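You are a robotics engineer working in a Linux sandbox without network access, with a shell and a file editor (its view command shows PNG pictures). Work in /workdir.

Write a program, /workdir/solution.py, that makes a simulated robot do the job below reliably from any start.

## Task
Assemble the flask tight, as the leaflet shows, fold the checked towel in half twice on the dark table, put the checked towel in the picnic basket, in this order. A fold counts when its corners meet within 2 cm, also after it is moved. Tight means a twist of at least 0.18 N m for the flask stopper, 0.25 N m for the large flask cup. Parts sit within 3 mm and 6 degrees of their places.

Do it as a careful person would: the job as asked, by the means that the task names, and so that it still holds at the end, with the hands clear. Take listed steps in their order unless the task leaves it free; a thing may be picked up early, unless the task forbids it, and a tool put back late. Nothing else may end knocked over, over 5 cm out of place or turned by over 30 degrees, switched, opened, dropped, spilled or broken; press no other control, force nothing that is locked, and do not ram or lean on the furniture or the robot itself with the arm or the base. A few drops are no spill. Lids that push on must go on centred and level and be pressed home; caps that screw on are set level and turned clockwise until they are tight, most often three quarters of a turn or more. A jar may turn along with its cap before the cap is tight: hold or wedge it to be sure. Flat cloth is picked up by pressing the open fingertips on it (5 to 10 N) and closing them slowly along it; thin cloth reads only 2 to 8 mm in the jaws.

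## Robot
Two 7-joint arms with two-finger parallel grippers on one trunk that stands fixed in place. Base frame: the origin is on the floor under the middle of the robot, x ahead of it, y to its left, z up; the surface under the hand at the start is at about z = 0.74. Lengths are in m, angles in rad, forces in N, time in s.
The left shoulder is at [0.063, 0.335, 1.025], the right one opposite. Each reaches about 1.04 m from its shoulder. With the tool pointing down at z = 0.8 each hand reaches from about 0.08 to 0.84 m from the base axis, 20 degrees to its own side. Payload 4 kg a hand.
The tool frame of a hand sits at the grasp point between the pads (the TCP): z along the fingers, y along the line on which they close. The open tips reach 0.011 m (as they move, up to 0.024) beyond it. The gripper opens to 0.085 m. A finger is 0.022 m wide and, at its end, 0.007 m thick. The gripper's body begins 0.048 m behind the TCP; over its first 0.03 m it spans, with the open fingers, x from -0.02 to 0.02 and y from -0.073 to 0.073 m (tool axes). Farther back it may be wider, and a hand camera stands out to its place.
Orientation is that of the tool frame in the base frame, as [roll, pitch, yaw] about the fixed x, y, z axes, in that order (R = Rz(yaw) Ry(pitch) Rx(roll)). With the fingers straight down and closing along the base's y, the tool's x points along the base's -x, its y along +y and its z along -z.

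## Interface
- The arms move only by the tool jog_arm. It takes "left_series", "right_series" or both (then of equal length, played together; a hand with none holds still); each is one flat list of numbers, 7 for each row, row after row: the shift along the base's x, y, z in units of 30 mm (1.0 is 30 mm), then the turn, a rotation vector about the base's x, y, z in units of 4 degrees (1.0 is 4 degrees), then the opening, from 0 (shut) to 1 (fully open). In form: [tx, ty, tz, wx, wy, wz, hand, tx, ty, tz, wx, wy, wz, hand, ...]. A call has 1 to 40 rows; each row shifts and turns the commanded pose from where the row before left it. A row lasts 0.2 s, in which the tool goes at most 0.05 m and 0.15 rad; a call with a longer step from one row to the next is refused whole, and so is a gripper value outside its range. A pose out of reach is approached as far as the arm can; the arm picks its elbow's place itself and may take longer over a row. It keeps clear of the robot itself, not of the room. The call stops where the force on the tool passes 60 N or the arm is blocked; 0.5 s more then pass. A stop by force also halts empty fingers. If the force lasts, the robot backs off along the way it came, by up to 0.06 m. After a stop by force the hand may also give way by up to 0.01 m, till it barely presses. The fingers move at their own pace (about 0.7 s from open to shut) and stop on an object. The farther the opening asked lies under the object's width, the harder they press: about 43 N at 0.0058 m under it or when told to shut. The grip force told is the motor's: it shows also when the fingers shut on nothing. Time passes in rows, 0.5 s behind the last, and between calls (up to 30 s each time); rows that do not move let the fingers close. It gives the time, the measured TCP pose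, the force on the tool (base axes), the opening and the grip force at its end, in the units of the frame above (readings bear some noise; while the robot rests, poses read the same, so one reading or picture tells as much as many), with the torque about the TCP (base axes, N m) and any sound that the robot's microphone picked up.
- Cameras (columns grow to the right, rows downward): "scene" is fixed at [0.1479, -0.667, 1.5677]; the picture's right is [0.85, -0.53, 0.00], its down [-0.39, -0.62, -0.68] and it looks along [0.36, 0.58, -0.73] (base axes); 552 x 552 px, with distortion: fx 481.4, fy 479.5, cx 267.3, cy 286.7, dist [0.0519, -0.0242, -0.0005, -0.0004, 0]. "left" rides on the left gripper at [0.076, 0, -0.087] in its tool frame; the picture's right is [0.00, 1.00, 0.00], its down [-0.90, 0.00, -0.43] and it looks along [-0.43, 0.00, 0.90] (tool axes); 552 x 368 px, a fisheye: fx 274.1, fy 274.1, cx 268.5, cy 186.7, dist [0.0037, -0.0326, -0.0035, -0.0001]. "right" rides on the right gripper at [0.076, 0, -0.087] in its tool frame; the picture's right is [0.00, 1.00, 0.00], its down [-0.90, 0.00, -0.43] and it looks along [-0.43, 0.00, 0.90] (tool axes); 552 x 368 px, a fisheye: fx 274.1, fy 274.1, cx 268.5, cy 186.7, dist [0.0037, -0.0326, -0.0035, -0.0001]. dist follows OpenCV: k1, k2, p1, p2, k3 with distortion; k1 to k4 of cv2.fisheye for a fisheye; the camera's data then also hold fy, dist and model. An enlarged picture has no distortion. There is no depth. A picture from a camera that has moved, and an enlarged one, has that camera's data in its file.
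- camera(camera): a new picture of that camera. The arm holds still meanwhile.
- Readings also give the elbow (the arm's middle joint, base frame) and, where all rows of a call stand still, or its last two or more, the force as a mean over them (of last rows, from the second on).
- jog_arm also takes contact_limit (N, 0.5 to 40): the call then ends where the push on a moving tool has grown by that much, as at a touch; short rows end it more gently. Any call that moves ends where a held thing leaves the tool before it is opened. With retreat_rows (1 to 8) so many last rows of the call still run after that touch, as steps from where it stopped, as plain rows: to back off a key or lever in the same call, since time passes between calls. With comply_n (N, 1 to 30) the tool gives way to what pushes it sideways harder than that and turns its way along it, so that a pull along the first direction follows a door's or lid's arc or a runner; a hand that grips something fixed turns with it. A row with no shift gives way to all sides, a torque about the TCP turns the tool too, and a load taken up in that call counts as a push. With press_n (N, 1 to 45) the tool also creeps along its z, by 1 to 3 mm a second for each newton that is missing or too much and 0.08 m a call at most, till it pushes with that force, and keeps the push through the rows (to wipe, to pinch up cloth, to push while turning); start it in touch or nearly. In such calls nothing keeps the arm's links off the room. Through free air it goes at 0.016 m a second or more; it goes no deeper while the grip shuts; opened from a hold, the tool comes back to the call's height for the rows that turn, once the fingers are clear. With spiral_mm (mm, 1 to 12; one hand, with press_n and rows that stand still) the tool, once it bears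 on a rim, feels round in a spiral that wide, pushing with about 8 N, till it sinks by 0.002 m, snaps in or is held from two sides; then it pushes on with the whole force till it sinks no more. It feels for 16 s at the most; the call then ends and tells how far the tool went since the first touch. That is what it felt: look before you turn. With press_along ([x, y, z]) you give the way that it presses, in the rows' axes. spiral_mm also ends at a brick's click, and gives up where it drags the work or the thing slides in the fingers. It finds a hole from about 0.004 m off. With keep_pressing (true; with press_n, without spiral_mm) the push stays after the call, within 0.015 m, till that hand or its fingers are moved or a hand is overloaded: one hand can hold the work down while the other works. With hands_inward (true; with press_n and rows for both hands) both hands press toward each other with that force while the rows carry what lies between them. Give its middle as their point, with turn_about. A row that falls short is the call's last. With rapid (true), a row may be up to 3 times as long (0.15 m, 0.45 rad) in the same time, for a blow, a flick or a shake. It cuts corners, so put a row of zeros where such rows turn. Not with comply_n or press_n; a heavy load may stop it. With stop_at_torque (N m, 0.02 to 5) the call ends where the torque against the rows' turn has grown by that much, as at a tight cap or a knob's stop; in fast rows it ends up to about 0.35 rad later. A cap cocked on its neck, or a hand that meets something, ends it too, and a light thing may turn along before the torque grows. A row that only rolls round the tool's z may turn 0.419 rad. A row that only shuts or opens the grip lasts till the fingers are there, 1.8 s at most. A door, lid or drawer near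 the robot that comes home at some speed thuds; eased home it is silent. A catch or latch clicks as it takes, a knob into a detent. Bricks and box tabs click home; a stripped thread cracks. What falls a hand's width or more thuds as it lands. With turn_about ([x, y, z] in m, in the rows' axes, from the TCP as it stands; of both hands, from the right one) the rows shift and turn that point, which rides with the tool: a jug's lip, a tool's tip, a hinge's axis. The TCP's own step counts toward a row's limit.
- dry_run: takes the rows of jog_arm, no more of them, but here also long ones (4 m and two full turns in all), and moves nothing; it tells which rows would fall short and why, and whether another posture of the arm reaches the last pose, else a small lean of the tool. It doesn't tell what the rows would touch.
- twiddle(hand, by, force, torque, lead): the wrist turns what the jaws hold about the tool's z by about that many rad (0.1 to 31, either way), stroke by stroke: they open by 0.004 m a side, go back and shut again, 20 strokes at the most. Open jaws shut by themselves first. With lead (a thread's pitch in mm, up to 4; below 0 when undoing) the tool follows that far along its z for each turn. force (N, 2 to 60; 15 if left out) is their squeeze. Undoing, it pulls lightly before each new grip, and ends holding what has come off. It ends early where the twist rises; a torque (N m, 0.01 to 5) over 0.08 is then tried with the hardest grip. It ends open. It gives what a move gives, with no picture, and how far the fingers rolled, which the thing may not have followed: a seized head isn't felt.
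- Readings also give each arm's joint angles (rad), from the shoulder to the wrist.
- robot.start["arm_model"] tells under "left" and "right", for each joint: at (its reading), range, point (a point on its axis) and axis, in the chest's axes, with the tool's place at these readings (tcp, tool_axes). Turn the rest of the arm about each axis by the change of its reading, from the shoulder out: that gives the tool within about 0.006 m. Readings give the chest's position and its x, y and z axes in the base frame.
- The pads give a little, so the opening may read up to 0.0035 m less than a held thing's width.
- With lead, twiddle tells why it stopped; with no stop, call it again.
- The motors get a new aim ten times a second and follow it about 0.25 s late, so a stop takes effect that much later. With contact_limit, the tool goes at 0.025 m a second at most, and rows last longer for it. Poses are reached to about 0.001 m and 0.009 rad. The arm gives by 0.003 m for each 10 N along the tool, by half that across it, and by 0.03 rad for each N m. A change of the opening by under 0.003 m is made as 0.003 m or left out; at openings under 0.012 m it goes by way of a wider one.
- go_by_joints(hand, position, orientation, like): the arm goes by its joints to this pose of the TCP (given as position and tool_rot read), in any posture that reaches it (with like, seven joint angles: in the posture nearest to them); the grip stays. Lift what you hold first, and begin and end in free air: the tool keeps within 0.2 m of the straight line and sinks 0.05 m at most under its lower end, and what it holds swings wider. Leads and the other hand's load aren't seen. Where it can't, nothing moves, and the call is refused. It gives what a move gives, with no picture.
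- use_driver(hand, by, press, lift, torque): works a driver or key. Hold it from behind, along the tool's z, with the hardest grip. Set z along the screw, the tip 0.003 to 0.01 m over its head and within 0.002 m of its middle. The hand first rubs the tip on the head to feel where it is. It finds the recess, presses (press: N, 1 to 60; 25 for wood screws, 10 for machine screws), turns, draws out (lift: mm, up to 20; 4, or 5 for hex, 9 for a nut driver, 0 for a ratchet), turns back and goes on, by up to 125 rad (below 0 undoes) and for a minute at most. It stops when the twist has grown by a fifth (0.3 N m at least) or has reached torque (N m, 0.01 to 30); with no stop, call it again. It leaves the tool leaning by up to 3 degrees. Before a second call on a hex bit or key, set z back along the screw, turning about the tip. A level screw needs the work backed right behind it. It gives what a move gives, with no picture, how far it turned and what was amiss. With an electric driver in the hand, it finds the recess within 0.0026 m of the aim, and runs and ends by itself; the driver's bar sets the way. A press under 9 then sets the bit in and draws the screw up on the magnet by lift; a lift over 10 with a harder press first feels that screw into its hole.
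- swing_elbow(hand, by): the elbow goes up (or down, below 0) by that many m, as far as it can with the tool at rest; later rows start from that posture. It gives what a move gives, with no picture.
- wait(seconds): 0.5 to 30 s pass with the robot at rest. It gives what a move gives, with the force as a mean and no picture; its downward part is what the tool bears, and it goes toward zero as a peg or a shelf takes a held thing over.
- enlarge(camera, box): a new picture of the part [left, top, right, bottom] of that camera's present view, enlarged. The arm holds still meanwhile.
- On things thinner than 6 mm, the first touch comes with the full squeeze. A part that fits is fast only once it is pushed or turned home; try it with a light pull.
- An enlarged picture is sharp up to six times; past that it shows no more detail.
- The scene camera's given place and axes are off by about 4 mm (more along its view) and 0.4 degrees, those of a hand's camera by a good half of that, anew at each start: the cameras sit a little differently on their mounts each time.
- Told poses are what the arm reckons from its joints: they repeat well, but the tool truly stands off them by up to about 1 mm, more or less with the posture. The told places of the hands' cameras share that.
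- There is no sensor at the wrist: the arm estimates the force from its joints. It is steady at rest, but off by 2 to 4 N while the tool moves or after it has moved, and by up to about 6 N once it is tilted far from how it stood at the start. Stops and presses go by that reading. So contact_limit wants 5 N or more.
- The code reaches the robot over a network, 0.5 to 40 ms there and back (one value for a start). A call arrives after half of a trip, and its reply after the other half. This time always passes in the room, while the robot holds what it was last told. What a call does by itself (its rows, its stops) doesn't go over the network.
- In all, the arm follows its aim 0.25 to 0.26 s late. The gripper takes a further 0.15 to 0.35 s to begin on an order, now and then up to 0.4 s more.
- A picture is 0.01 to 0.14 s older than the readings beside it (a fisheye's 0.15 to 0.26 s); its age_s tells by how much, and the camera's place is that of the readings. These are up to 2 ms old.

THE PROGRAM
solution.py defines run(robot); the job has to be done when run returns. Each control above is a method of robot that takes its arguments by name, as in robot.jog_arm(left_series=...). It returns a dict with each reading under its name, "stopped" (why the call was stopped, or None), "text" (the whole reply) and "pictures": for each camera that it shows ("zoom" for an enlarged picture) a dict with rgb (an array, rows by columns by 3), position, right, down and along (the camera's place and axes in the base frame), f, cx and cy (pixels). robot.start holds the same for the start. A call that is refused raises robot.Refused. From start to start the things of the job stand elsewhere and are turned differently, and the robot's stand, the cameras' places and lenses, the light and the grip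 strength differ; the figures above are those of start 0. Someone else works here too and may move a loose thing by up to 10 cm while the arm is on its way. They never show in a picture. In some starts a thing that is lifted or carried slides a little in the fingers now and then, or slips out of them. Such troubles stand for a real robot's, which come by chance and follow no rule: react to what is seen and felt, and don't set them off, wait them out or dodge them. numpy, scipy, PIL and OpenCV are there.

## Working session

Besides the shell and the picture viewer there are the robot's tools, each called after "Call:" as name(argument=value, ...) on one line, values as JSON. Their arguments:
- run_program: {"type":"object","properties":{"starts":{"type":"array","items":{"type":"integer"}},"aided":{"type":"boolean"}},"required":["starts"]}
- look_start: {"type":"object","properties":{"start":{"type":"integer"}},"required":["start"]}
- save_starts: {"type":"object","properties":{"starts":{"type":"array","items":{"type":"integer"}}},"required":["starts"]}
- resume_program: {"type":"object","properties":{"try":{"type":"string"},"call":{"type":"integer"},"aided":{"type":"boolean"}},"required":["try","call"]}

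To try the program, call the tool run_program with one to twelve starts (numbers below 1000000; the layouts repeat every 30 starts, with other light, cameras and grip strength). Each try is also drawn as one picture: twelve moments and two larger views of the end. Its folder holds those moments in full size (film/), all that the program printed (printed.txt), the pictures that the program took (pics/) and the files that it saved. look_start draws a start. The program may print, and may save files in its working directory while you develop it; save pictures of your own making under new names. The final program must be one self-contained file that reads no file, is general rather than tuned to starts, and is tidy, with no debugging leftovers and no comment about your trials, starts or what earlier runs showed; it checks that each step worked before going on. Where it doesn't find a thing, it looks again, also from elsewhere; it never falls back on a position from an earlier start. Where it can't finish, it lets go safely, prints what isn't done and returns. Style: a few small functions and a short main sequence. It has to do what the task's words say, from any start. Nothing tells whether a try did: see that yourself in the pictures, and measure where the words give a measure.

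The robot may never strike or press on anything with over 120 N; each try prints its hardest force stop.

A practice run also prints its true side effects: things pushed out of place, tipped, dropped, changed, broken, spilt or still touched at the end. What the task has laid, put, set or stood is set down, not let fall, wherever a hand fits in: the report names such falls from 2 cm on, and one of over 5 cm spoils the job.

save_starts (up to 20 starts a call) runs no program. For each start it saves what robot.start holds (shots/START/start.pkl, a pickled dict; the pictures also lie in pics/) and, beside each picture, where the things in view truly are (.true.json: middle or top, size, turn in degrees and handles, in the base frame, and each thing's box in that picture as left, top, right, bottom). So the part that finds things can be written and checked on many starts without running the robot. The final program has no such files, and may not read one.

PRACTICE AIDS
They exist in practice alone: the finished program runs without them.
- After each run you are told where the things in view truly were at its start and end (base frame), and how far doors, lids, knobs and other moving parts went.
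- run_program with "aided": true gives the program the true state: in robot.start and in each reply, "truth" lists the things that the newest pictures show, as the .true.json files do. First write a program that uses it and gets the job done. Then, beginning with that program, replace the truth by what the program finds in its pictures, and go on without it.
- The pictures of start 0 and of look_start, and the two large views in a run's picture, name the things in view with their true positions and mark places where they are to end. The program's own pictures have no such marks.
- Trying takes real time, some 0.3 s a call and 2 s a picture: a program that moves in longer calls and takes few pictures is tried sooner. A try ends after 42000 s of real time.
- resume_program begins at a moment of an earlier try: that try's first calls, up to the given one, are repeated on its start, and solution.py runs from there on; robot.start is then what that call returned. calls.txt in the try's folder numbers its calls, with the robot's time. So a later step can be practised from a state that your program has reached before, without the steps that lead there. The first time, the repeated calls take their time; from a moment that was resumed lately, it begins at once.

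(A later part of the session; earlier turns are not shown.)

```bash
cd /workdir && cat src/e_cloth.py src/f_towel.py
```

```text
# ---------------------------------------------------------------- seeing the towel

LONG, SHORT = 0.43, 0.313                   # the towel's sides
CHECK = 0.0391                              # the period of its checks
Zone = namedtuple("Zone", "far y")          # where the towel is worked on: its far limit and its middle


def look_down(arms, table, zone):
    """Pictures from both hands, high over the near and the far part of the zone, so that no glare is in all."""
    for arm in arms:
        arm.width = JAWS
    follow({arm: [(draw_in(arm, at(arm.aim, max(arm.aim[2] - TABLE, 0.2)), arm.attitude), arm.attitude)]
            for arm in arms}, step=0.045)
    views = []
    for ahead, pitch in ((0.07, 0.4), (0.24, 0)):
        attitude = np.array([0, pitch, 0])
        follow({arm: [(lens_over(at((table.front + ahead, zone.y - 0.17 * arm.winding), 0), attitude, 0.42), attitude)]
                for arm in arms}, step=0.045, pause=3)
        views += [arm.picture() for arm in arms]
    return views


def towel_cells(light, red, blue):
    """The towel's cells, from several level views. One blend of the tones evens out its checks and cancels glare."""
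    blend = np.ma.median(light - 1.5 * blue - 0.5 * red, 0).filled(-1)
    dots = ((red > 0.08) & (blue < -0.1) & (light > -0.3)).any(0).filled(False)
    cream = ((red < -0.17) & (red + blue < -0.03) & (light > -0.5)).mean(0).filled(0) > 0.4
    wicker = morph(np.ma.median(red + blue, 0).filled(0) < -0.25, cv2.MORPH_OPEN, 5)
    checked = morph(dots, cv2.MORPH_DILATE, 21) & morph(cream, cv2.MORPH_DILATE, 17) & ~wicker
    bare = ~morph(cream, cv2.MORPH_DILATE, 12) & (np.abs(blend) < 0.25)
    level = ndimage.gaussian_filter(blend * bare, 12) / (ndimage.gaussian_filter(1.0 * bare, 12) + 1e-6)
    cells = morph(checked & ((blend - level > 0.16) | cream), cv2.MORPH_OPEN, 1)
    pieces = blobs(morph(morph(cells, cv2.MORPH_CLOSE, 2), cv2.MORPH_OPEN, 2))
    if not pieces or pieces[0].sum() < 1000:
        raise Mishap("the towel is not to be seen")
    return ndimage.binary_fill_holes(pieces[0])


class Outline:
    """The towel as seen from above: the cells that it covers, and which way its checks run."""

    def __init__(self, views, table, zone):
        self.grid = grid = Grid((table.front - 0.05, zone.y - 0.62), (table.front + 0.45, zone.y + 0.45), 0.002)
        points = grid.level(0.003)
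        seen = np.array([in_view(view, points) for view in views]) & (grid.xy[..., 0] > table.front - 0.02)
        seen &= table.grid.lookup(table.to_tall, grid.xy) > 0.003
        layers = [tones(cv2.blur(sample(view, points), (2, 2)), wood_colour(view)) for view in views]
        light, red, blue = (np.ma.array(tone, mask=~seen) for tone in np.moveaxis(layers, -1, 0))
        self.mask = towel_cells(light, red, blue)
        self.area = self.mask.sum() * grid.pitch ** 2
        self.depth = (ndimage.distance_transform_edt(self.mask) - ndimage.distance_transform_edt(~self.mask)) * grid.pitch
        checks = red.mean(0).filled(0)
        checks = (checks - checks[self.mask].mean()) * self.mask
        waves = {angle: np.exp(2j * np.pi / CHECK * grid.xy @ heading(angle)) for angle in np.arange(12) * np.pi / 12}
        self.grain = sum(np.exp(4j * angle) * np.abs(ndimage.gaussian_filter(checks * wave, 10)) ** 2
                         for angle, wave in waves.items())
        cells = cv2.findNonZero(self.mask.astype(np.uint8))
        self.vertices = self.places(cv2.approxPolyDP(cv2.convexHull(cells), 4, True))
        box = self.places(cv2.boxPoints(cv2.minAreaRect(cells)))
        self.centre = box.mean(0)
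        self.ahead = max(box - np.roll(box, 1, 0), key=lambda side: side[0] / length(side))
        self.ahead /= length(self.ahead)
        self.left = heading(bearing(self.ahead) + np.pi / 2)
        self.size = np.ptp(box @ np.transpose([self.ahead, self.left]), axis=0)

    def places(self, cells):
        return self.grid.low + cells.reshape(-1, 2)[:, ::-1] * self.grid.pitch

    def edge(self, start, direction):
        """Where a ray from this place leaves the towel."""
        across = np.multiply.outer(np.linspace(-0.02, 0.02, 11), heading(bearing(direction) + np.pi / 2))
        rays = start + across[:, None] + np.multiply.outer(np.arange(0.0005, 0.3, 0.001), direction)
        return start + direction * 0.001 * np.median((self.grid.lookup(self.depth, rays) > 0).sum(1))

    def inside(self, xy, inset, front):
        """The place nearest to this one that lies so far inside the towel, on the table."""
        places = self.grid.xy[(self.depth >= min(inset, self.depth.max())) & (self.grid.xy[..., 0] > front + 0.022)]
        if not len(places):
            raise Failure("the towel hangs off the table")
        return places[np.argmin(length(places - xy))]

    def hem_likeness(self, first, second):
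        """How much the line between two vertices looks like a long hem: its length, its course and the checks."""
        line = np.linspace(first, second, 13)[2:-2]
        grain = self.grid.lookup(self.grain, line)
        along = np.mean(np.cos(np.angle(grain) - 4 * bearing(second - first)))
        astray = np.mean(np.abs(self.grid.lookup(self.depth, line)))
        return along - abs(length(second - first) - 0.42) / 0.08 - astray / 0.03

    def near_corner(self, side, angle=0):
        """Where the edges meet on the robot's side, left (1) or right (-1), and how far the cloth stays from there."""
        outward = -heading(angle), heading(angle + side * np.pi / 2)
        cells = self.grid.xy[self.mask]
        inner = cells[np.argmax(cells @ sum(outward))] - 0.04 * sum(outward)
        place = sum(self.edge(inner, direction) for direction in outward) - inner
        return place, -float(self.grid.lookup(self.depth, place))

    def missing(self, ahead, left):
        """How far the towel stays away from a corner of the box round it."""
        corner = self.centre + (ahead * self.size[0] * self.ahead + left * self.size[1] * self.left) / 2
        return -float(self.grid.lookup(self.depth, corner))


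def see_towel(arms, table, zone):
    views = look_down(arms, table, zone)
    outline = Outline(views, table, zone)
    record(arms, views, table, zone, outline)
    return outline


# ---------------------------------------------------------------- handling cloth

BITE = 0.05                                 # how much cloth a pinch gathers
ABREAST = -np.pi / 2                        # bearing from the left hand to the right one when they are side by side
TILTS = sorted(((pitch, roll) for pitch in np.arange(-0.9, 1, 0.1) for roll in np.arange(-0.9, 1, 0.1)),
               key=lambda tilt: np.hypot(*tilt))[:250]


def tips_of(arm):
    return arm.position + tip_reach(arm.width) * arm.axes[:, 2]


def stance(arm, table, tips, yaw, pitch=0, roll=0):
    """The pose that puts the shut fingertips at this point, as near to this attitude as can be, or None."""
    for turn in (0, 0.3, -0.3, 0.7, -0.7, 1.2, -1.2):
        for tilt in TILTS:
            attitude = np.array([yaw + turn, pitch + tilt[0], roll + tilt[1]])
            position = tips + 0.011 * abs(np.sin(attitude[1])) * UP - tip_reach(0) * tool_axes(attitude)[:, 2]
            if (arm.reaches(position, attitude) and arm.posture(position, attitude)[5] > 0.2
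                    and hand_room(table, [(position, attitude)], BITE) > 0.003):
                return position, attitude
    return None


def follow(routes, step=0.03, pause=0, **options):
    """Lead the arms through their poses in step with each other; True if they got to the end."""
    paths = {arm: [(arm.aim, arm.attitude)] for arm in routes}
    for goals in zip(*routes.values()):
        if any(goal is None for goal in goals):
            raise Mishap("the towel is out of reach")
        count = max(len(arm.line(*goal, step, start=paths[arm][-1])) for arm, goal in zip(routes, goals))
        for arm, goal in zip(routes, goals):
            paths[arm] += arm.line(*goal, count=count, start=paths[arm][-1])
    return play({arm: poses[1:] + poses[-1:] * pause for arm, poses in paths.items()}, **options)


def lift(arms, height, **options):
    return follow({arm: [(arm.aim + height * UP, arm.attitude)] for arm in arms}, **options)


def arms_gap(poses):
    """The least distance between the middle lines of the two forearms and hands in these poses."""
    lines = []
    for arm, (position, attitude) in poses.items():
        along = tool_axes(attitude)[:, 2]
        wrist, lean = position - 0.31 * along, arm.posture(position, attitude)[1]
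        elbow = arm.shoulder + UPPER * np.append(np.sin(lean) * heading(bearing(wrist - arm.shoulder)), np.cos(lean))
        lines.append(np.vstack([np.linspace(elbow, wrist, 9), np.linspace(wrist, position - 0.1 * along, 6)]))
    return length(lines[0][:, None] - lines[1]).min()


def holding(arms, least=0.0015):
    return [arm for arm in arms if arm.width == 0 and arm.opening > least]


def gather(poses, bite):
    """Press the open fingertips on the cloth, close them along it and lift it a little."""
    for arm in poses:
        if arm.width == 0:
            arm.go(poses[arm][0] + 0.004 * UP)
        arm.width = bite
    follow({arm: [(position + height * UP, attitude) for height in (0.03, 0.008)]
            for arm, (position, attitude) in poses.items()}, pause=2)
    widths = [bite] * 5 + [*np.arange(bite - 0.006, 0.002, -0.006), 0, 0, 0]
    rows = [float(value) for width in widths for value in (0, 0, 0, 0, 0, 0, width / JAWS)]
    next(iter(poses)).call("jog_arm", **{f"{arm.side}_series": rows for arm in poses},
                           press_n=V.get("press", 9), press_along=[0, 0, -1])
    for arm in poses:
        arm.width = 0
        arm.resync()
    lift(poses, 0.004, pause=2)
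    for arm in poses:
        if arm.read("finger_force") < 20:       # stalled against the table's friction: give the order anew
            arm.grip(0.0035)
            arm.grip(0)
    lift(poses, 0.016, step=0.015, pause=1)
    st(poses, "lifted %d" % (1000 * bite))


def approach(poses):
    """Bring the hands over their poses, each from its own side."""
    if any(pose is None for pose in poses.values()):
        raise Mishap("the towel is out of reach")
    for arm in poses:
        arm.width = BITE
    if not follow({arm: [(draw_in(arm, position + [0, -0.07 * arm.winding, 0.17], attitude), attitude),
                         (position + 0.06 * UP, attitude)] for arm, (position, attitude) in poses.items()}, step=0.045):
        raise Mishap("the hands were stopped on their way to the towel")


def pinch(poses, bite=BITE, least=0.0015):
    """Pinch the cloth under the hands; one that gets less than it should tries a wider bite."""
    for wider in (0, 0.005, 0.012, 0.02):
        gather({arm: pose for arm, pose in poses.items() if not holding([arm], least)}, bite + wider)
        if len(holding(poses, least)) == len(poses):
            return
    release(list(poses))
    raise Mishap("the fingers did not get the towel")


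def release(arms, width=0.022):
    if not arms:
        return
    for arm in arms:
        arm.width = width
    lift(arms, 0)
    follow({arm: [(arm.aim - 0.07 * arm.axes[:, 2], arm.attitude)] for arm in arms}, step=0.02)


class Carrier:
    """Two hands that hold the towel between them and turn with it."""

    def __init__(self, arms, table, pitches=(0, 0)):
        self.arms, self.table, self.pitches = arms, table, pitches
        self.yaws = [arm.attitude[0] - self.axis for arm in arms]
        self.span = self.distance

    @property
    def middle(self):
        return np.mean([tips_of(arm)[:2] for arm in self.arms], 0)

    @property
    def distance(self):
        return length(tips_of(self.arms[1]) - tips_of(self.arms[0]))

    @property
    def axis(self):
        return ABREAST + wrap(bearing(tips_of(self.arms[1]) - tips_of(self.arms[0])) - ABREAST)

    def go(self, stations, roll=0, **options):
        """Lead the hands through (middle, height, axis) stations; True if they got to the end."""
        return follow({arm: [stance(arm, self.table, at(middle + side * self.span * heading(axis), height),
                                    yaw + axis, pitch, roll) for middle, height, axis in stations]
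                       for arm, side, yaw, pitch in zip(self.arms, (-0.5, 0.5), self.yaws, self.pitches)}, **options)

    def carry(self, stations, **options):
        if not self.go(stations, **options) or len(holding(self.arms)) < 2:
            raise Mishap("the towel did not follow both hands")

    def stretch(self, zone):
        """Lift the towel over the zone and draw the hands apart till it is taut."""
        over = np.array([self.table.front + 0.12, zone.y])
        self.span -= 0.01
        self.carry([(self.middle, 0.2, (self.axis + ABREAST) / 2), (over, 0.38, ABREAST)], step=0.04)
        self.span = 0.53
        self.go([(over, 0.38, ABREAST)], contact_limit=5)
        self.span = self.distance - 0.008
        st(self.arms, f"taut {self.span:.3f}")

    def lay(self, y, hang, end, height=0.004, turn=0):
        """Let the towel hang before the table and draw it up over the edge, which smooths it, as far as x = end."""
        front = self.table.front
        self.carry([(np.array([x, y]), z, ABREAST + share * turn) for x, z, share in
                    ((front - 0.03, hang + 0.02, 0), (front - 0.035, 0.45 * hang, 0), (front + 0.05, 0.06, 0),
                     (end - 0.03, height + 0.02, 0.8), (end, height, 1))])


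def trail(arm, other, table, zone):
    """Lay the towel out with one hand, from that arm's side of the zone to the other."""
    rest(other, table)
    x = table.front + 0.15
    stations = [(tips_of(arm), 0.25)] + [((x, zone.y + arm.winding * y), z) for y, z in
                                         ((-0.2, 0.46), (-0.1, 0.4), (0.17, 0.06), (0.24, 0.015))]
    follow({arm: [stance(arm, table, at(xy, z), bearing(xy[:2] - arm.shoulder[:2])) for xy, z in stations]}, step=0.04)
    release([arm])
    rest(arm, table)


# ---------------------------------------------------------------- spreading, folding and packing the towel

DEPTH = 0.061                               # how far inside its hems a stack is scooped


def lies_flat(outline):
    """Whether the towel lies open and square, its near corners clean; the far hem may be turned back."""
    depth, width = outline.size
    return (abs(width - LONG) < 0.014 and SHORT - 0.055 < depth < SHORT + 0.015 and outline.area > 0.95 * depth * width
            and all(outline.missing(-1, side) < 0.014 and outline.missing(1, side) < 0.03 for side in (1, -1)))


def hem_poses(arms, table, outline, first, second):
    """Poses in which the hands pinch the towel at two vertices, the left one's first; None if they can't."""
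    axis = bearing(second - first)
    inward = heading(axis + np.pi / 2) * np.sign(heading(axis + np.pi / 2) @ (outline.centre - first))
    yaws = (axis, axis + np.pi) if length(second - first) > 0.32 else (axis + np.pi / 2,) * 2
    poses = {arm: stance(arm, table, at(outline.inside(vertex + 0.006 * inward, 0.015, table.front), 0), yaw)
             for arm, vertex, yaw in zip(arms, (first, second), yaws)}
    if any(pose is None or length(pose[1][1:]) > 0.55 for pose in poses.values()) or arms_gap(poses) < 0.16:
        return None
    return poses


def spread_once(arms, table, zone, outline, luck):
    """Take the towel by the ends of a long hem, or what comes nearest to that, and lay it out anew."""
    pairs = [(first, second) for first in outline.vertices for second in outline.vertices
             if first[1] - second[1] > 0.25 * length(first - second) > 0.04]
    pairs.sort(key=lambda pair: pair[0][0] + pair[1][0] - outline.hem_likeness(*pair) + luck())
    poses = next(filter(None, (hem_poses(arms, table, outline, *pair) for pair in pairs[:6])), None)
    if poses is None:
        tip = max(outline.vertices, key=lambda vertex: length(vertex - outline.centre) + 0.1 * luck())
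        xy = outline.inside(tip, 0.02, table.front)
        arm, other = sorted(arms, key=lambda arm: length(xy - arm.shoulder[:2]))
        rest(other, table)
        poses = {arm: stance(arm, table, at(xy, 0), bearing(xy - arm.shoulder[:2]))}
    mark([pose[0] for pose in poses.values() if pose])
    approach(poses)
    pinch(poses)
    if len(poses) == 2:
        carrier = Carrier(arms, table)
        carrier.stretch(zone)
        if carrier.span > SHORT + 0.03 and len(holding(arms)) == 2:
            carrier.lay(zone.y, SHORT, zone.far - 0.04)
            release(arms)


def shed(arms, table, zone):
    """If a hand still holds the towel, lay it out with that hand; end with both hands open."""
    keeper = holding(arms)[-1:]
    release([arm for arm in arms if arm not in keeper and arm.width == 0], BITE)
    for arm in keeper:
        trail(arm, arms[arms[0] is arm], table, zone)


def spread_out(arms, table, zone):
    """Lay the towel out again and again till it lies flat; returns its outline then."""
    dice = np.random.default_rng(0)
    for done in range(10):
        try:
            outline = see_towel(arms, table, zone)
            if lies_flat(outline):
                return outline
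            spread_once(arms, table, zone, outline, lambda: 0.08 * done * dice.normal())
        except Mishap as mishap:
            print(f"{mishap}; trying again")
            log("MISHAP", mishap)
        shed(arms, table, zone)
    raise Failure("the towel would not lie flat")


def fold_lengthwise(arms, table, zone, outline):
    """Pinch both ends of the long middle line, so that the halves hang together, and lay them down."""
    poses = {}
    for arm, side in zip(arms, (outline.left, -outline.left)):
        middle = outline.edge(outline.centre + 0.17 * side, -outline.ahead) + SHORT / 2 * outline.ahead
        poses[arm] = stance(arm, table, at(outline.edge(middle, side) - 0.014 * side, 0), bearing(-side))
    approach(poses)
    pinch(poses, 0.041)
    carrier = Carrier(arms, table)
    carrier.carry([(carrier.middle, SHORT / 2 + 0.01, carrier.axis)])
    carrier.lay(zone.y, SHORT / 2, table.front + 0.205, 0.012)
    release(arms)


def stroke(arm, table, anchor, outward, side, widths, tilts):
    """Press down and work the jaws so that the inner finger stays at the anchor and the other slides."""
    poses = []
    for width, tilt in zip(widths, tilts):
        attitude = np.array([wrap(bearing(outward) + side * np.pi / 2), 0, side * tilt])
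        inner_tip = tool_axes(attitude) @ [0, -side * width / 2, tip_reach(width)]
        poses.append((at(anchor, 0.01) - inner_tip, attitude))
    if not all(arm.reaches(*pose, 0.003) for pose in poses):
        raise Mishap("the towel is out of reach")
    arm.width = widths[0]
    follow({arm: [(poses[0][0] + height * UP, poses[0][1]) for height in (0.04, 0.015, 0)]}, pause=2)
    rows = arm.rows(poses[:1] * 5 + poses + poses[-1:] * 2, [widths[0]] * 5 + [*widths] + [widths[-1]] * 2)
    arm.call("jog_arm", **{f"{arm.side}_series": rows}, press_n=6, press_along=[0, 0, -1])
    arm.width = widths[-1]
    arm.resync()
    st([arm], "stroked")


def scoop(arm, table, edge, outward, layers, side):
    """Take a stack by its hems: one finger stays just over it, the other slides along the table and pushes them up."""
    widths = np.append(np.arange(DEPTH + 0.012, 0.002, -0.004), 0)
    tilts = np.arcsin((0.0011 * layers + 0.0006) / (np.maximum(widths, 0.002 * layers) + 0.007))
    yaw = wrap(bearing(outward) + side * np.pi / 2)
    approach({arm: stance(arm, table, at(edge - DEPTH / 2 * outward, 0), yaw)})
    stroke(arm, table, edge - DEPTH * outward, outward, side, widths, tilts)
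    return yaw


def fold_across(arms, table, zone, outline):
    """Lift the strip by its short middle line, turn it in the air and lay it with its corners toward the robot."""
    far, near = arms
    ahead, pitches, yaw = outline.ahead, (-0.1, 0.35), bearing(outline.ahead)
    middle = np.mean([outline.edge(outline.centre + 0.04 * ahead, end) for end in (outline.left, -outline.left)], 0)
    fold, hems = outline.edge(middle, ahead) - 0.014 * ahead, outline.edge(middle, -ahead)
    poses = {far: stance(far, table, at(fold, 0), yaw, pitches[0]),
             near: stance(near, table, at(hems - 0.02 * ahead, 0.03), yaw, pitches[1])}
    approach(poses)
    pinch({far: poses[far]}, 0.046, 0.003)
    follow({far: [stance(far, table, at(fold + out * ahead, height), yaw, pitches[0])
                  for out, height in ((0, 0.1), (0.018, 0.035))]}, step=0.02)
    near.width = 0.07
    follow({near: [stance(near, table, at(hems + inset * ahead, height), yaw, pitches[1])
                   for inset, height in ((0.02, 0.075), (0.038, V.get("low", 0.024)))]}, step=0.02, pause=1)
    peek(near, "astride", r=0.07)
    near.grip(0)
    st(arms, "clamped")
    carrier = Carrier(arms, table, pitches)
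    carrier.carry([(carrier.middle, LONG / 2 + 0.01, axis) for axis in (carrier.axis, ABREAST)], step=0.025, pause=4)
    rel(arms, "turned"); peek_scene(near, "turned", at(carrier.middle, 0.12), 0.2)
    carrier.lay(zone.y, LONG / 2, table.front + 0.225, 0.008)
    release(arms)


def basket_way(arm, table, basket):
    """Poses that draw the hanging towel over the basket's near rim and along its floor."""
    centre, angle = basket
    return [stance(arm, table, at(centre + along * heading(angle), height), angle - np.pi / 2, 0, -roll)
            for along, height, roll in ((-0.175, 0.27, 0), (-0.175, 0.2, 0), (-0.12, 0.18, 0), (-0.03, 0.11, 0.1),
                                        (0.025, 0.05, 0.3), (0.05, 0.02, 0.4))]


def pack(arms, table, outline, basket):
    """Take the folded towel by the middle of its open end and lay it in the basket."""
    left, right = arms
    rest(left, table)
    yaw = scoop(right, table, outline.edge(outline.centre, -outline.ahead), -outline.ahead, 4, -1)
    tips = tips_of(right)[:2]
    follow({right: [stance(right, table, at(tips + back * outline.ahead, height), yaw)
                    for back, height in ((0.005, 0.04), (0.06, 0.14), (0.13, 0.21), (0.13, 0.27))]}, pause=2)
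    rel([right], "lifted")
    way = basket_way(right, table, basket)
    follow({right: way[:2]}, pause=2)
    follow({right: way[2:]}, step=0.02)
    release([right], 0.03)
```

```bash
cd /workdir && cat src/c_table.py src/d_flask.py
```

```text
# ---------------------------------------------------------------- the table

Thing = namedtuple("Thing", "xy part")


class Table:
    """What stands where: the top's edges, leaflets, low clutter, and loose things as upright cylinders."""

    def __init__(self, views):
        self.grid = grid = Grid((0.1, -1.1), (1.05, 0.95), 0.005)
        points, x = grid.level(0), grid.xy[..., 0]
        seen = np.array([in_view(view, points) for view in views])
        light, red, blue = np.moveaxis([tones(sample(view, points), wood_colour(view)) for view in views], -1, 0)
        wood = seen & (np.abs(light + 0.05) < 0.45) & (np.abs(red + 0.04) < 0.11) & (np.abs(blue - 0.04) < 0.12)
        grey = seen & (red < -0.17) & (blue > 0.12)
        self.bare = morph(wood.sum(0) > 0.25 * seen.sum(0), cv2.MORPH_OPEN, 1)
        top = blobs(morph(self.bare, cv2.MORPH_OPEN, 3))[0]
        self.front, self.back = np.percentile(x[top], [0.2, 99.8])
        self.top = hull(blobs(morph(self.bare, cv2.MORPH_OPEN, 1))[0])
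        paper = (grey.sum(0) > 0.5 * seen.sum(0)) & ~self.bare & (x > self.front) & (x < self.back - 0.01)
        self.tall = np.zeros(grid.shape, bool)
        for sheet in blobs(morph(morph(paper, cv2.MORPH_CLOSE, 1), cv2.MORPH_OPEN, 3)):
            if sheet.sum() > 150 and x[sheet].max() > self.back - 0.1 and x[sheet].min() > self.front + 0.15:
                self.tall |= hull(sheet)
        self.clutter = morph(~self.bare & (x > self.front + 0.02), cv2.MORPH_OPEN, 1) | self.tall
        self.to_tall, self.to_clutter = self.distances(self.tall), self.distances(self.clutter)
        self.things = {}

    def distances(self, mask):
        return ndimage.distance_transform_edt(~mask) * self.grid.pitch

    def wipe(self, xy, radius):
        """Strike a loose thing's own traces from the clutter."""
        away = length(self.grid.xy - xy)
        labels, _ = ndimage.label(self.clutter)
        for label in set(labels[away < radius]) - {0}:
            trace = labels == label
            self.clutter &= ~(trace if away[trace].max() < radius + 0.06 else away < radius + 0.01)
        self.to_clutter = self.distances(self.clutter | self.tall)

    def holds(self, xy):
        """Whether a thing could stand at these places."""
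        return (self.grid.lookup(self.top, xy) & (xy[..., 0] > self.front + 0.01) & (xy[..., 0] < self.back - 0.01)
                & (self.grid.lookup(self.to_tall, xy) > 0.01))

    def apart(self, xy, but=()):
        """How far these places lie from the nearest loose thing's middle."""
        return np.min([np.ones(np.shape(xy)[:-1])] + [length(xy - thing.xy) for name, thing in self.things.items()
                                                      if name not in but], 0)

    def room(self, centres, radii, but=(), slack=0):
        """The least gap between these balls and everything that stands on the table, give or take the slack."""
        xy, height = centres[..., :2], centres[..., 2] - TABLE
        foot = xy - np.multiply.outer(height.clip(0, 0.29), [0.24, 0])        # leaflets lean back
        sides = [(self.grid.lookup(self.to_tall, foot), 0.29), (self.back + 0.03 - xy[..., 0], 9),
                 (self.grid.lookup(self.to_clutter, xy) - slack, 0.075)]
        sides += [(length(xy - thing.xy) - thing.part.radius - slack, thing.part.height)
                  for name, thing in self.things.items() if name not in but]
        gaps = [np.hypot(np.maximum(across, 0), np.maximum(height - top, 0)) for across, top in sides]
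        return (np.min(gaps, 0) - radii).min(-1)

    def spots(self, name, near, apart):
        """Free places for a loose thing, best first: so far from the others, and near this place."""
        xy = self.grid.xy[::3, ::3].reshape(-1, 2)
        xy = xy[(xy[:, 0] > self.front + 0.055) & (self.grid.lookup(self.to_clutter, xy) > 0.055)]
        gap = self.apart(xy, [name])
        order = np.argsort(0.1 * length(xy - near) - np.minimum(gap, apart))
        return xy[order][gap[order] > 0.07]


def hand_balls(position, attitude, width, load=None):
    """Balls that cover the hand and its load."""
    pad = width / 2
    paired = [(0, pad + 0.004, 0.008, 0.012), (0, pad + 0.012, -0.018, 0.015), (0, 0.052, -0.058, 0.022),
              (0.076, 0.02, -0.1, 0.03)]
    balls = paired + [(x, -y, z, radius) for x, y, z, radius in paired]
    balls = np.array(balls + [(0, 0, -z, 0.045) for z in (0.1, 0.15, 0.2, 0.25, 0.31)])
    centres, radii = position + balls[:, :3] @ tool_axes(attitude).T, balls[:, 3]
    if load:
        radius = load.part.radius
        centres, radii = np.vstack([centres, position - UP * (load.hang - radius / 2)]), np.append(radii, radius)
    return centres, radii


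def hand_room(table, poses, width, load=None, but=(), slack=0):
    return min(table.room(*hand_balls(*pose, width, load), but, slack) for pose in poses)


def draw_in(arm, position, attitude):
    """The place nearest to this one, at its height, that the arm reaches in this attitude."""
    outward = np.append(heading(bearing(position - 0.31 * tool_axes(attitude)[:, 2] - arm.shoulder)), 0)
    for shift in sorted(np.arange(-0.3, 0.15, 0.01), key=abs):
        if arm.reaches(position + shift * outward, attitude, 0.008):
            return position + shift * outward
    return position


def travel(arm, table, position, attitude, pause=0):
    """Go up, across and down to a pose, high enough to clear everything on the way even if it was shifted."""
    routes = []
    for height in np.arange(max(arm.aim[2], position[2]) - TABLE, 0.5, 0.03):
        over_start = draw_in(arm, at(arm.aim, height), arm.attitude)
        over_end = draw_in(arm, at(position, height), attitude)
        across = arm.line(over_end, attitude, 0.035, start=(over_start, arm.attitude))
        across = [(over_start, arm.attitude)] + [(draw_in(arm, *pose), pose[1]) for pose in across]
        room = hand_room(table, across, arm.width, arm.load, slack=0.1)
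        routes.append((min(room, 0.02) - 0.001 * height, across + [(position, attitude)]))
        if room > 0.02:
            break
    poses = []
    for pose in max(routes, key=lambda route: route[0])[1]:
        poses += arm.line(*pose, step=0.045, start=poses[-1] if poses else None)
    if not play({arm: poses + poses[-1:] * pause}):
        raise Mishap(f"the {arm.side} arm was stopped on its way")


def best_attitude(arm, table, poses_of, width, pitches=(0,), but=()):
    """(room, attitude) in which the arm reaches all positions of poses_of(attitude) with the most room."""
    choices = []
    for pitch in pitches:
        for yaw in np.arange(-3.6, 3.6, 0.15):
            attitude = np.array([yaw, pitch, 0])
            poses = [(position, attitude) for position in poses_of(attitude)]
            if all(arm.reaches(*pose) for pose in poses):
                room = hand_room(table, poses, width, but=but)
                twist = abs(yaw - bearing(poses[0][0] - arm.shoulder))
                choices.append((min(room, 0.025) - 0.002 * twist - 0.03 * abs(pitch), room, attitude))
    return max(choices, key=lambda choice: choice[0])[1:] if choices else (-1, None)


def rest_pose(arm):
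    return np.array([0.42, 1.45 * arm.shoulder[1], 1.12]), np.array([0, 0.1, 0])


def rest(arm, table):
    """Park the arm high up on its own side, with its elbow up."""
    if length(arm.aim - rest_pose(arm)[0]) > 0.001:
        travel(arm, table, *rest_pose(arm))
    if abs(arm.read("joint angles")[2]) > 0.6:
        arm.swing(*rest_pose(arm))


def survey(arms):
    """Hand pictures of the whole table, in a far row and a near row."""
    play({arm: arm.line([0.42, arm.aim[1], 1.15]) for arm in arms})
    for arm in arms:
        arm.swing(*rest_pose(arm))
    views = []
    for x, pitch, order in [(0.58, 0.445, 1), (0.46, -0.15, -1)]:
        for sideways in [(0.6, -0.2), (0.4, -0.4), (0.2, -0.6), (0.0, -0.75)][::order]:
            paths = {arm: arm.line([x, y, 1.08], (0, pitch, 0)) for arm, y in zip(arms, sideways)}
            play({arm: poses + poses[-1:] * 2 for arm, poses in paths.items()})
            views += [arm.picture() for arm in arms]
    for index, arm in enumerate(arms):
        arm.wood = np.median([wood_colour(view) for view in views[index::2]], 0)
    return views


# ---------------------------------------------------------------- finding and carrying parts

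Load = namedtuple("Load", "part hang")      # hang: the TCP's height above the part's foot
LEANS = (0, 0.2, 0.35, 0.5, 0.65)           # pitches that take a hand beyond its upright reach


def lens_over(point, attitude, distance=0.187):
    """Where the TCP stands when the hand camera is straight above this point."""
    return point + distance * UP - tool_axes(attitude) @ LENS


def measure(arm, thing):
    """The exact middle of a thing's top face, seen from above, or None if it isn't about there."""
    part, top = thing.part, at(thing.xy, thing.part.height)
    picture = arm.close_up(top, part.rim + 0.016)
    centre, contrast = fit_rims(picture, top, rims_of(part), 0.009)
    face = sample(picture, (centre + max((part.hole + part.rim) / 2, part.rim - 0.003) * SPOKES)[None])
    unlike = np.percentile(stray(tones(face, arm.wood), part), 80)
    log("measure", part.name, part.height, (centre - top)[:2], "c", contrast / len(rims_of(part)), "u", unlike, np.median(tones(face, arm.wood)[0], 0))
    if contrast < 0.25 * len(rims_of(part)) or unlike > 0.6:
        return None
    return (centre - arm.axes @ arm.lens_error)[:2]


def look_around(arm, table, thing, spread):
    """Likely places of a thing, from three new pictures around where it was."""
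    views = []
    for sideways in (-spread, 0, spread):
        target = at(thing.xy + [0, sideways], 0)
        attitude = np.array([bearing(target - arm.shoulder), 0.2, 0])
        travel(arm, table, draw_in(arm, lens_over(target, attitude, 0.44), attitude), attitude, pause=3)
        views.append(arm.picture())
    return candidates(thing.part, views, lambda xy: table.holds(xy) & (table.apart(xy, [thing.part.name]) > 0.03))


def locate(arm, table, name):
    """Look straight down on a thing and note where it stands; search for it if it isn't there."""
    last = table.things[name]
    for spread in (0, 0.08, 0.25, 0.45):
        for xy in look_around(arm, table, last, spread)[:2] if spread else [last.xy]:
            table.things[name] = thing = last._replace(xy=xy)
            top = at(xy, thing.part.height)
            room, attitude = best_attitude(arm, table, lambda pose: [lens_over(top, pose)], arm.width, LEANS)
            if room > 0:
                travel(arm, table, lens_over(top, attitude), attitude, pause=3)
                xy = measure(arm, thing)
                if xy is not None:
                    table.things[name] = thing._replace(xy=xy)
                    return xy
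        table.things[name] = last
    raise Failure(f"the {name} is nowhere to be seen")


def calibrate(arm, table):
    """Find the hand camera's sideways error by looking at the flask from three sides."""
    top = at(locate(arm, table, FLASK.name), FLASK.height)
    equations, sightings = [], []
    for turn in (-1.4, 0, 1.4):
        attitude = np.array([bearing(top - arm.shoulder) + turn, 0, 0])
        travel(arm, table, lens_over(top, attitude), attitude, pause=3)
        sightings.append(measure(arm, table.things[FLASK.name]))
        equations.append(np.hstack([np.eye(2), arm.axes[:2, :2]]))
    if any(sighting is None for sighting in sightings):
        raise Mishap("the flask went out of sight")
    solution, residue = np.linalg.lstsq(np.vstack(equations), np.hstack(sightings), rcond=None)[:2]
    log("calibrate", solution, np.sqrt(residue))
    if residue[0] > 0.001 ** 2:
        raise Mishap("the sightings of the flask disagree")
    arm.lens_error += np.append(solution[2:], 0)


def grasp_point(thing, attitude):
    """Where the TCP stands to hold a thing by its top."""
    part = thing.part
    tips = at(thing.xy, max(part.height - part.hold, 0.002 + 0.011 * np.sin(attitude[1])))
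    return tips - tip_reach(2 * part.waist) * tool_axes(attitude)[:, 2]


def open_width(part):
    return min(2 * part.waist + 0.022, JAWS)


def grasp_attitude(arm, table, thing, pitches=(0,)):
    """The best attitude in which the arm can take or leave a thing, or None."""
    def poses_of(attitude):
        return [grasp_point(thing, attitude) + lift * UP for lift in (0, 0.05)]

    room, attitude = best_attitude(arm, table, poses_of, open_width(thing.part), pitches, [thing.part.name])
    return attitude if room > 0.004 else None


def holds(arm):
    return abs(arm.opening - 2 * arm.load.part.waist) < 0.004


def pick(arm, table, name, attitude):
    """Take a thing that was just located, and lift it off the table."""
    thing = table.things[name]
    grasp = grasp_point(thing, attitude)
    arm.width = open_width(thing.part)
    travel(arm, table, grasp + (thing.part.hold + 0.012) * UP, attitude)
    if not arm.go(grasp + 0.001 * UP, contact_limit=9):
        raise Mishap(f"the fingers met something beside the {name}")
    arm.settle(grasp, attitude)
    arm.grip(2 * thing.part.waist - 0.007)
    arm.load = Load(thing.part, grasp[2] - TABLE)
    show(arm, "picked " + name)
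    if not holds(arm):
        raise Mishap(f"the fingers missed the {name}")


def let_go(arm):
    """Open the fingers and draw them up off the load."""
    part, arm.load = arm.load.part, None
    arm.grip(min(2 * part.waist + 0.016, JAWS))
    arm.go(arm.aim + (part.hold + 0.01) * UP)


def put_down(arm, table, spots):
    """Stand the load on the first of these places that the arm can get to."""
    part, hang = arm.load
    for xy in spots:
        attitude = grasp_attitude(arm, table, Thing(xy, part), [arm.attitude[1]])
        if attitude is not None:
            stand = grasp_point(Thing(xy, part), attitude)
            travel(arm, table, stand + 0.025 * UP, attitude)
            arm.go(stand - 0.003 * UP, contact_limit=6)
            table.things[part.name] = Thing(xy, part)
            return let_go(arm)
    raise Failure(f"there is no room for the {part.name}")


def move(arms, table, name, spots):
    """Carry a thing to one of these places, with the first arm that can take it."""
    for arm, other in (arms, arms[::-1]):
        if grasp_attitude(arm, table, table.things[name], LEANS) is not None:
            rest(other, table)
            locate(arm, table, name)
            attitude = grasp_attitude(arm, table, table.things[name], LEANS)
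            if attitude is None:
                raise Mishap(f"the {name} got out of reach")
            pick(arm, table, name, attitude)
            del table.things[name]
            return put_down(arm, table, spots)
    raise Failure(f"neither hand can take the {name}")


def recover(arms, table):
    """After a mishap: stand a held part on the table, and get the hands clear."""
    for arm in arms:
        if arm.load and holds(arm):
            table.things.pop(arm.load.part.name, None)
            put_down(arm, table, table.spots(arm.load.part.name, arm.aim[:2], 0.11))
        elif arm.load:
            table.things[arm.load.part.name] = Thing(arm.position[:2], arm.load.part)
            let_go(arm)


def persist(arms, table, step, *arguments):
    """Do a step, starting it anew after each mishap."""
    for _ in range(5):
        try:
            return step(arms, table, *arguments)
        except Mishap as mishap:
            print(f"{mishap}; trying again")
            log("MISHAP", mishap); show(arms[0], "mishap"); show(arms[1], "mishap")
            recover(arms, table)
    raise Failure(f"{step.__name__} kept going wrong")


# ---------------------------------------------------------------- assembling the flask

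def workable(arms, table, xy):
    """Whether the first arm can build on a flask here while the second holds it from the side."""
    builder, holder = (length(xy - arm.shoulder[:2]) for arm in arms)
    return ((0.36 < builder) & (builder < 0.6) & (0.73 < holder) & (holder < 0.97)
            & (table.grid.lookup(table.to_tall, xy) > 0.15) & (xy[..., 0] > table.front + 0.035))


def work_spots(arms, table):
    spots = table.spots(FLASK.name, table.things[FLASK.name].xy, 0.12)
    return spots[workable(arms, table, spots)]


def share_roles(arms, table):
    """(builder, holder): the arm that can take more of the parts builds."""
    def merit(pair):
        within = sum(grasp_attitude(pair[0], table, table.things[part.name]) is not None for part in PARTS)
        return len(work_spots(pair, table)) > 0, within

    return max((arms, arms[::-1]), key=merit)


def set_up(arms, table):
    """Stand the flask where both arms can work on it, and calibrate the builder's camera there."""
    xy = table.things[FLASK.name].xy
    if not workable(arms, table, xy) or table.apart(xy, [FLASK.name]) < 0.1:
        move(arms, table, FLASK.name, work_spots(arms, table))
    rest(arms[1], table)
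    calibrate(arms[0], table)


def in_hand(arm):
    """Where the top of the load sits in the fingers, as the hand camera sees it."""
    part, hang = arm.load
    arm.go(pause=1)
    top = arm.position + arm.axes[:, 2] * (hang - part.height)
    centre, contrast = fit_rims(arm.close_up(top, part.rim + 0.012), top, rims_of(part), 0.009)
    log("in hand", arm.axes.T @ (centre - top), contrast, arm.opening)
    return arm.axes.T @ (centre - top)


def take(arms, table, part):
    """The builder takes a part with its fingers upright, once it stands where that can be done."""
    builder = arms[0]
    if grasp_attitude(builder, table, table.things[part.name]) is None:
        spots = table.spots(part.name, table.things[FLASK.name].xy, 0.12)
        move(arms, table, part.name,
             (xy for xy in spots if grasp_attitude(builder, table, Thing(xy, part)) is not None))
    rest(arms[1], table)
    locate(builder, table, part.name)
    attitude = grasp_attitude(builder, table, table.things[part.name])
    if attitude is None:
        raise Mishap(f"the {part.name} got out of reach")
    pick(builder, table, part.name, attitude)
    del table.things[part.name]


def lower_onto(arm, xy, depth):
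    """Lower the TCP over the flask, feeling for the way in if need be; True if it bears at that height."""
    for spiral in (0, 3):
        if spiral:
            arm.go(pause=2, press_n=8, spiral_mm=spiral)
            show(arm, "spiral")
            xy = arm.position[:2]
        touched = not arm.go(at(xy, depth - 0.006), contact_limit=7)
        show(arm, "down"); log("over seat", arm.position[2] - TABLE - depth)
        if arm.position[2] - TABLE < depth + 0.003:
            return touched
    return False


def hold_flask(holder, table, xy):
    """Take the flask by its sleeve from the side and press it to the table; returns the way back."""
    def approach(turn):
        attitude = np.array([bearing(xy - holder.shoulder[:2]) + turn, 1.35, 0])
        back = -np.append(heading(attitude[0]), 0)
        return [(at(xy, height) + out * back, attitude) for out, height in ((0.2, 0.37), (0.1, 0.115), (0, 0.092))]

    ways = [way for way in map(approach, (0, 0.15, -0.15, 0.3, -0.3)) if all(holder.reaches(*pose) for pose in way)]
    if not ways:
        raise Failure("the second hand cannot reach the flask")
    way = max(ways, key=lambda way: min(hand_room(table, way, JAWS, but=[FLASK.name]), 0.015))
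    holder.grip(JAWS)
    holder.swing(*way[0])
    holder.go(*way[1])
    holder.settle(*way[2])
    holder.grip(0)
    holder.go(pause=3, press_n=16, press_along=[0, 0, -1], keep_pressing=True)
    show(holder, "holding")
    return way[::-1]


def release_flask(holder, way):
    holder.go(holder.position + 0.0003 * UP)
    holder.grip(JAWS)
    for pose in way[1:]:
        holder.go(*pose)
    holder.swing(*rest_pose(holder))


def tighten(arm, part):
    """Screw the held part down till the twist rises, then firm it; True if it is tight at its seat."""
    start = arm.position[2]
    reply = arm.call("twiddle", hand=arm.side, by=24, force=20, torque=0.33, lead=3)
    arm.resync()
    show(arm, "twiddle"); log("sank", start - arm.position[2], tru(arm, part.name))
    arm.width = arm.opening
    arm.go(attitude=[bearing(arm.aim - arm.shoulder) + 0.5, *arm.attitude[1:]])
    arm.grip(0)
    poses = arm.line(attitude=arm.attitude - [0.6, 0, 0], count=20)
    firm = not play({arm: poses}, stop_at_torque=0.33)
    show(arm, "firm")
    return firm or "twist at the wrist rose" in reply["text"]


def mount(arms, table, part):
    """Take a part and seat it on the flask."""
    builder, holder = arms
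    take(arms, table, part)
    hang, gripped = builder.load.hang, in_hand(builder)
    xy = locate(builder, table, FLASK.name)
    flask = table.things[FLASK.name].part
    attitude = np.array([bearing(xy - builder.shoulder[:2]), 0, 0])
    travel(builder, table, at(xy, flask.height + hang + 0.025), attitude)
    builder.settle(at(xy, flask.height + hang + 0.004), attitude)
    if length(in_hand(builder) - gripped) > 0.0015 or not holds(builder):
        raise Mishap(f"the {part.name} slid in the fingers")
    if not lower_onto(builder, xy, max(part.seat + part.thread + hang, flask.height - PALM)):
        builder.go(at(builder.aim, flask.height + hang + 0.02))
        raise Mishap(f"the {part.name} did not go on")
    if part is not SLEEVE:
        builder.go(pause=3, press_n=10)
        show(builder, "press")
    tight = True
    if part.thread:
        way = hold_flask(holder, table, builder.position[:2])
        tight = tighten(builder, part)
    let_go(builder)
    builder.go(at(builder.aim, max(flask.height, part.seat + part.height) + 0.04))
    if part.thread:
        release_flask(holder, way)
    if not tight:
        raise Failure(f"the {part.name} did not get tight")
    if part.seat + part.height > flask.height:
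        crown = part._replace(name=FLASK.name, radius=FLASK.radius, height=part.seat + part.height)
        table.things[FLASK.name] = Thing(builder.position[:2], crown)


def assemble(arms, table, views):
    for part in (FLASK, *PARTS):
        places = candidates(part, views, table.holds)
        if not places:
            raise Failure(f"the {part.name} is nowhere to be seen")
        table.things[part.name] = Thing(places[0], part)
        table.wipe(places[0], part.radius)
    log({name: thing.xy for name, thing in table.things.items()})
    arms = share_roles(arms, table)
    log("builder", arms[0].side)
    persist(arms, table, set_up)
    for part in PARTS:
        persist(arms, table, mount, part)
        log("mounted", part.name, arms[0].read("joint angles"))
    return arms
```

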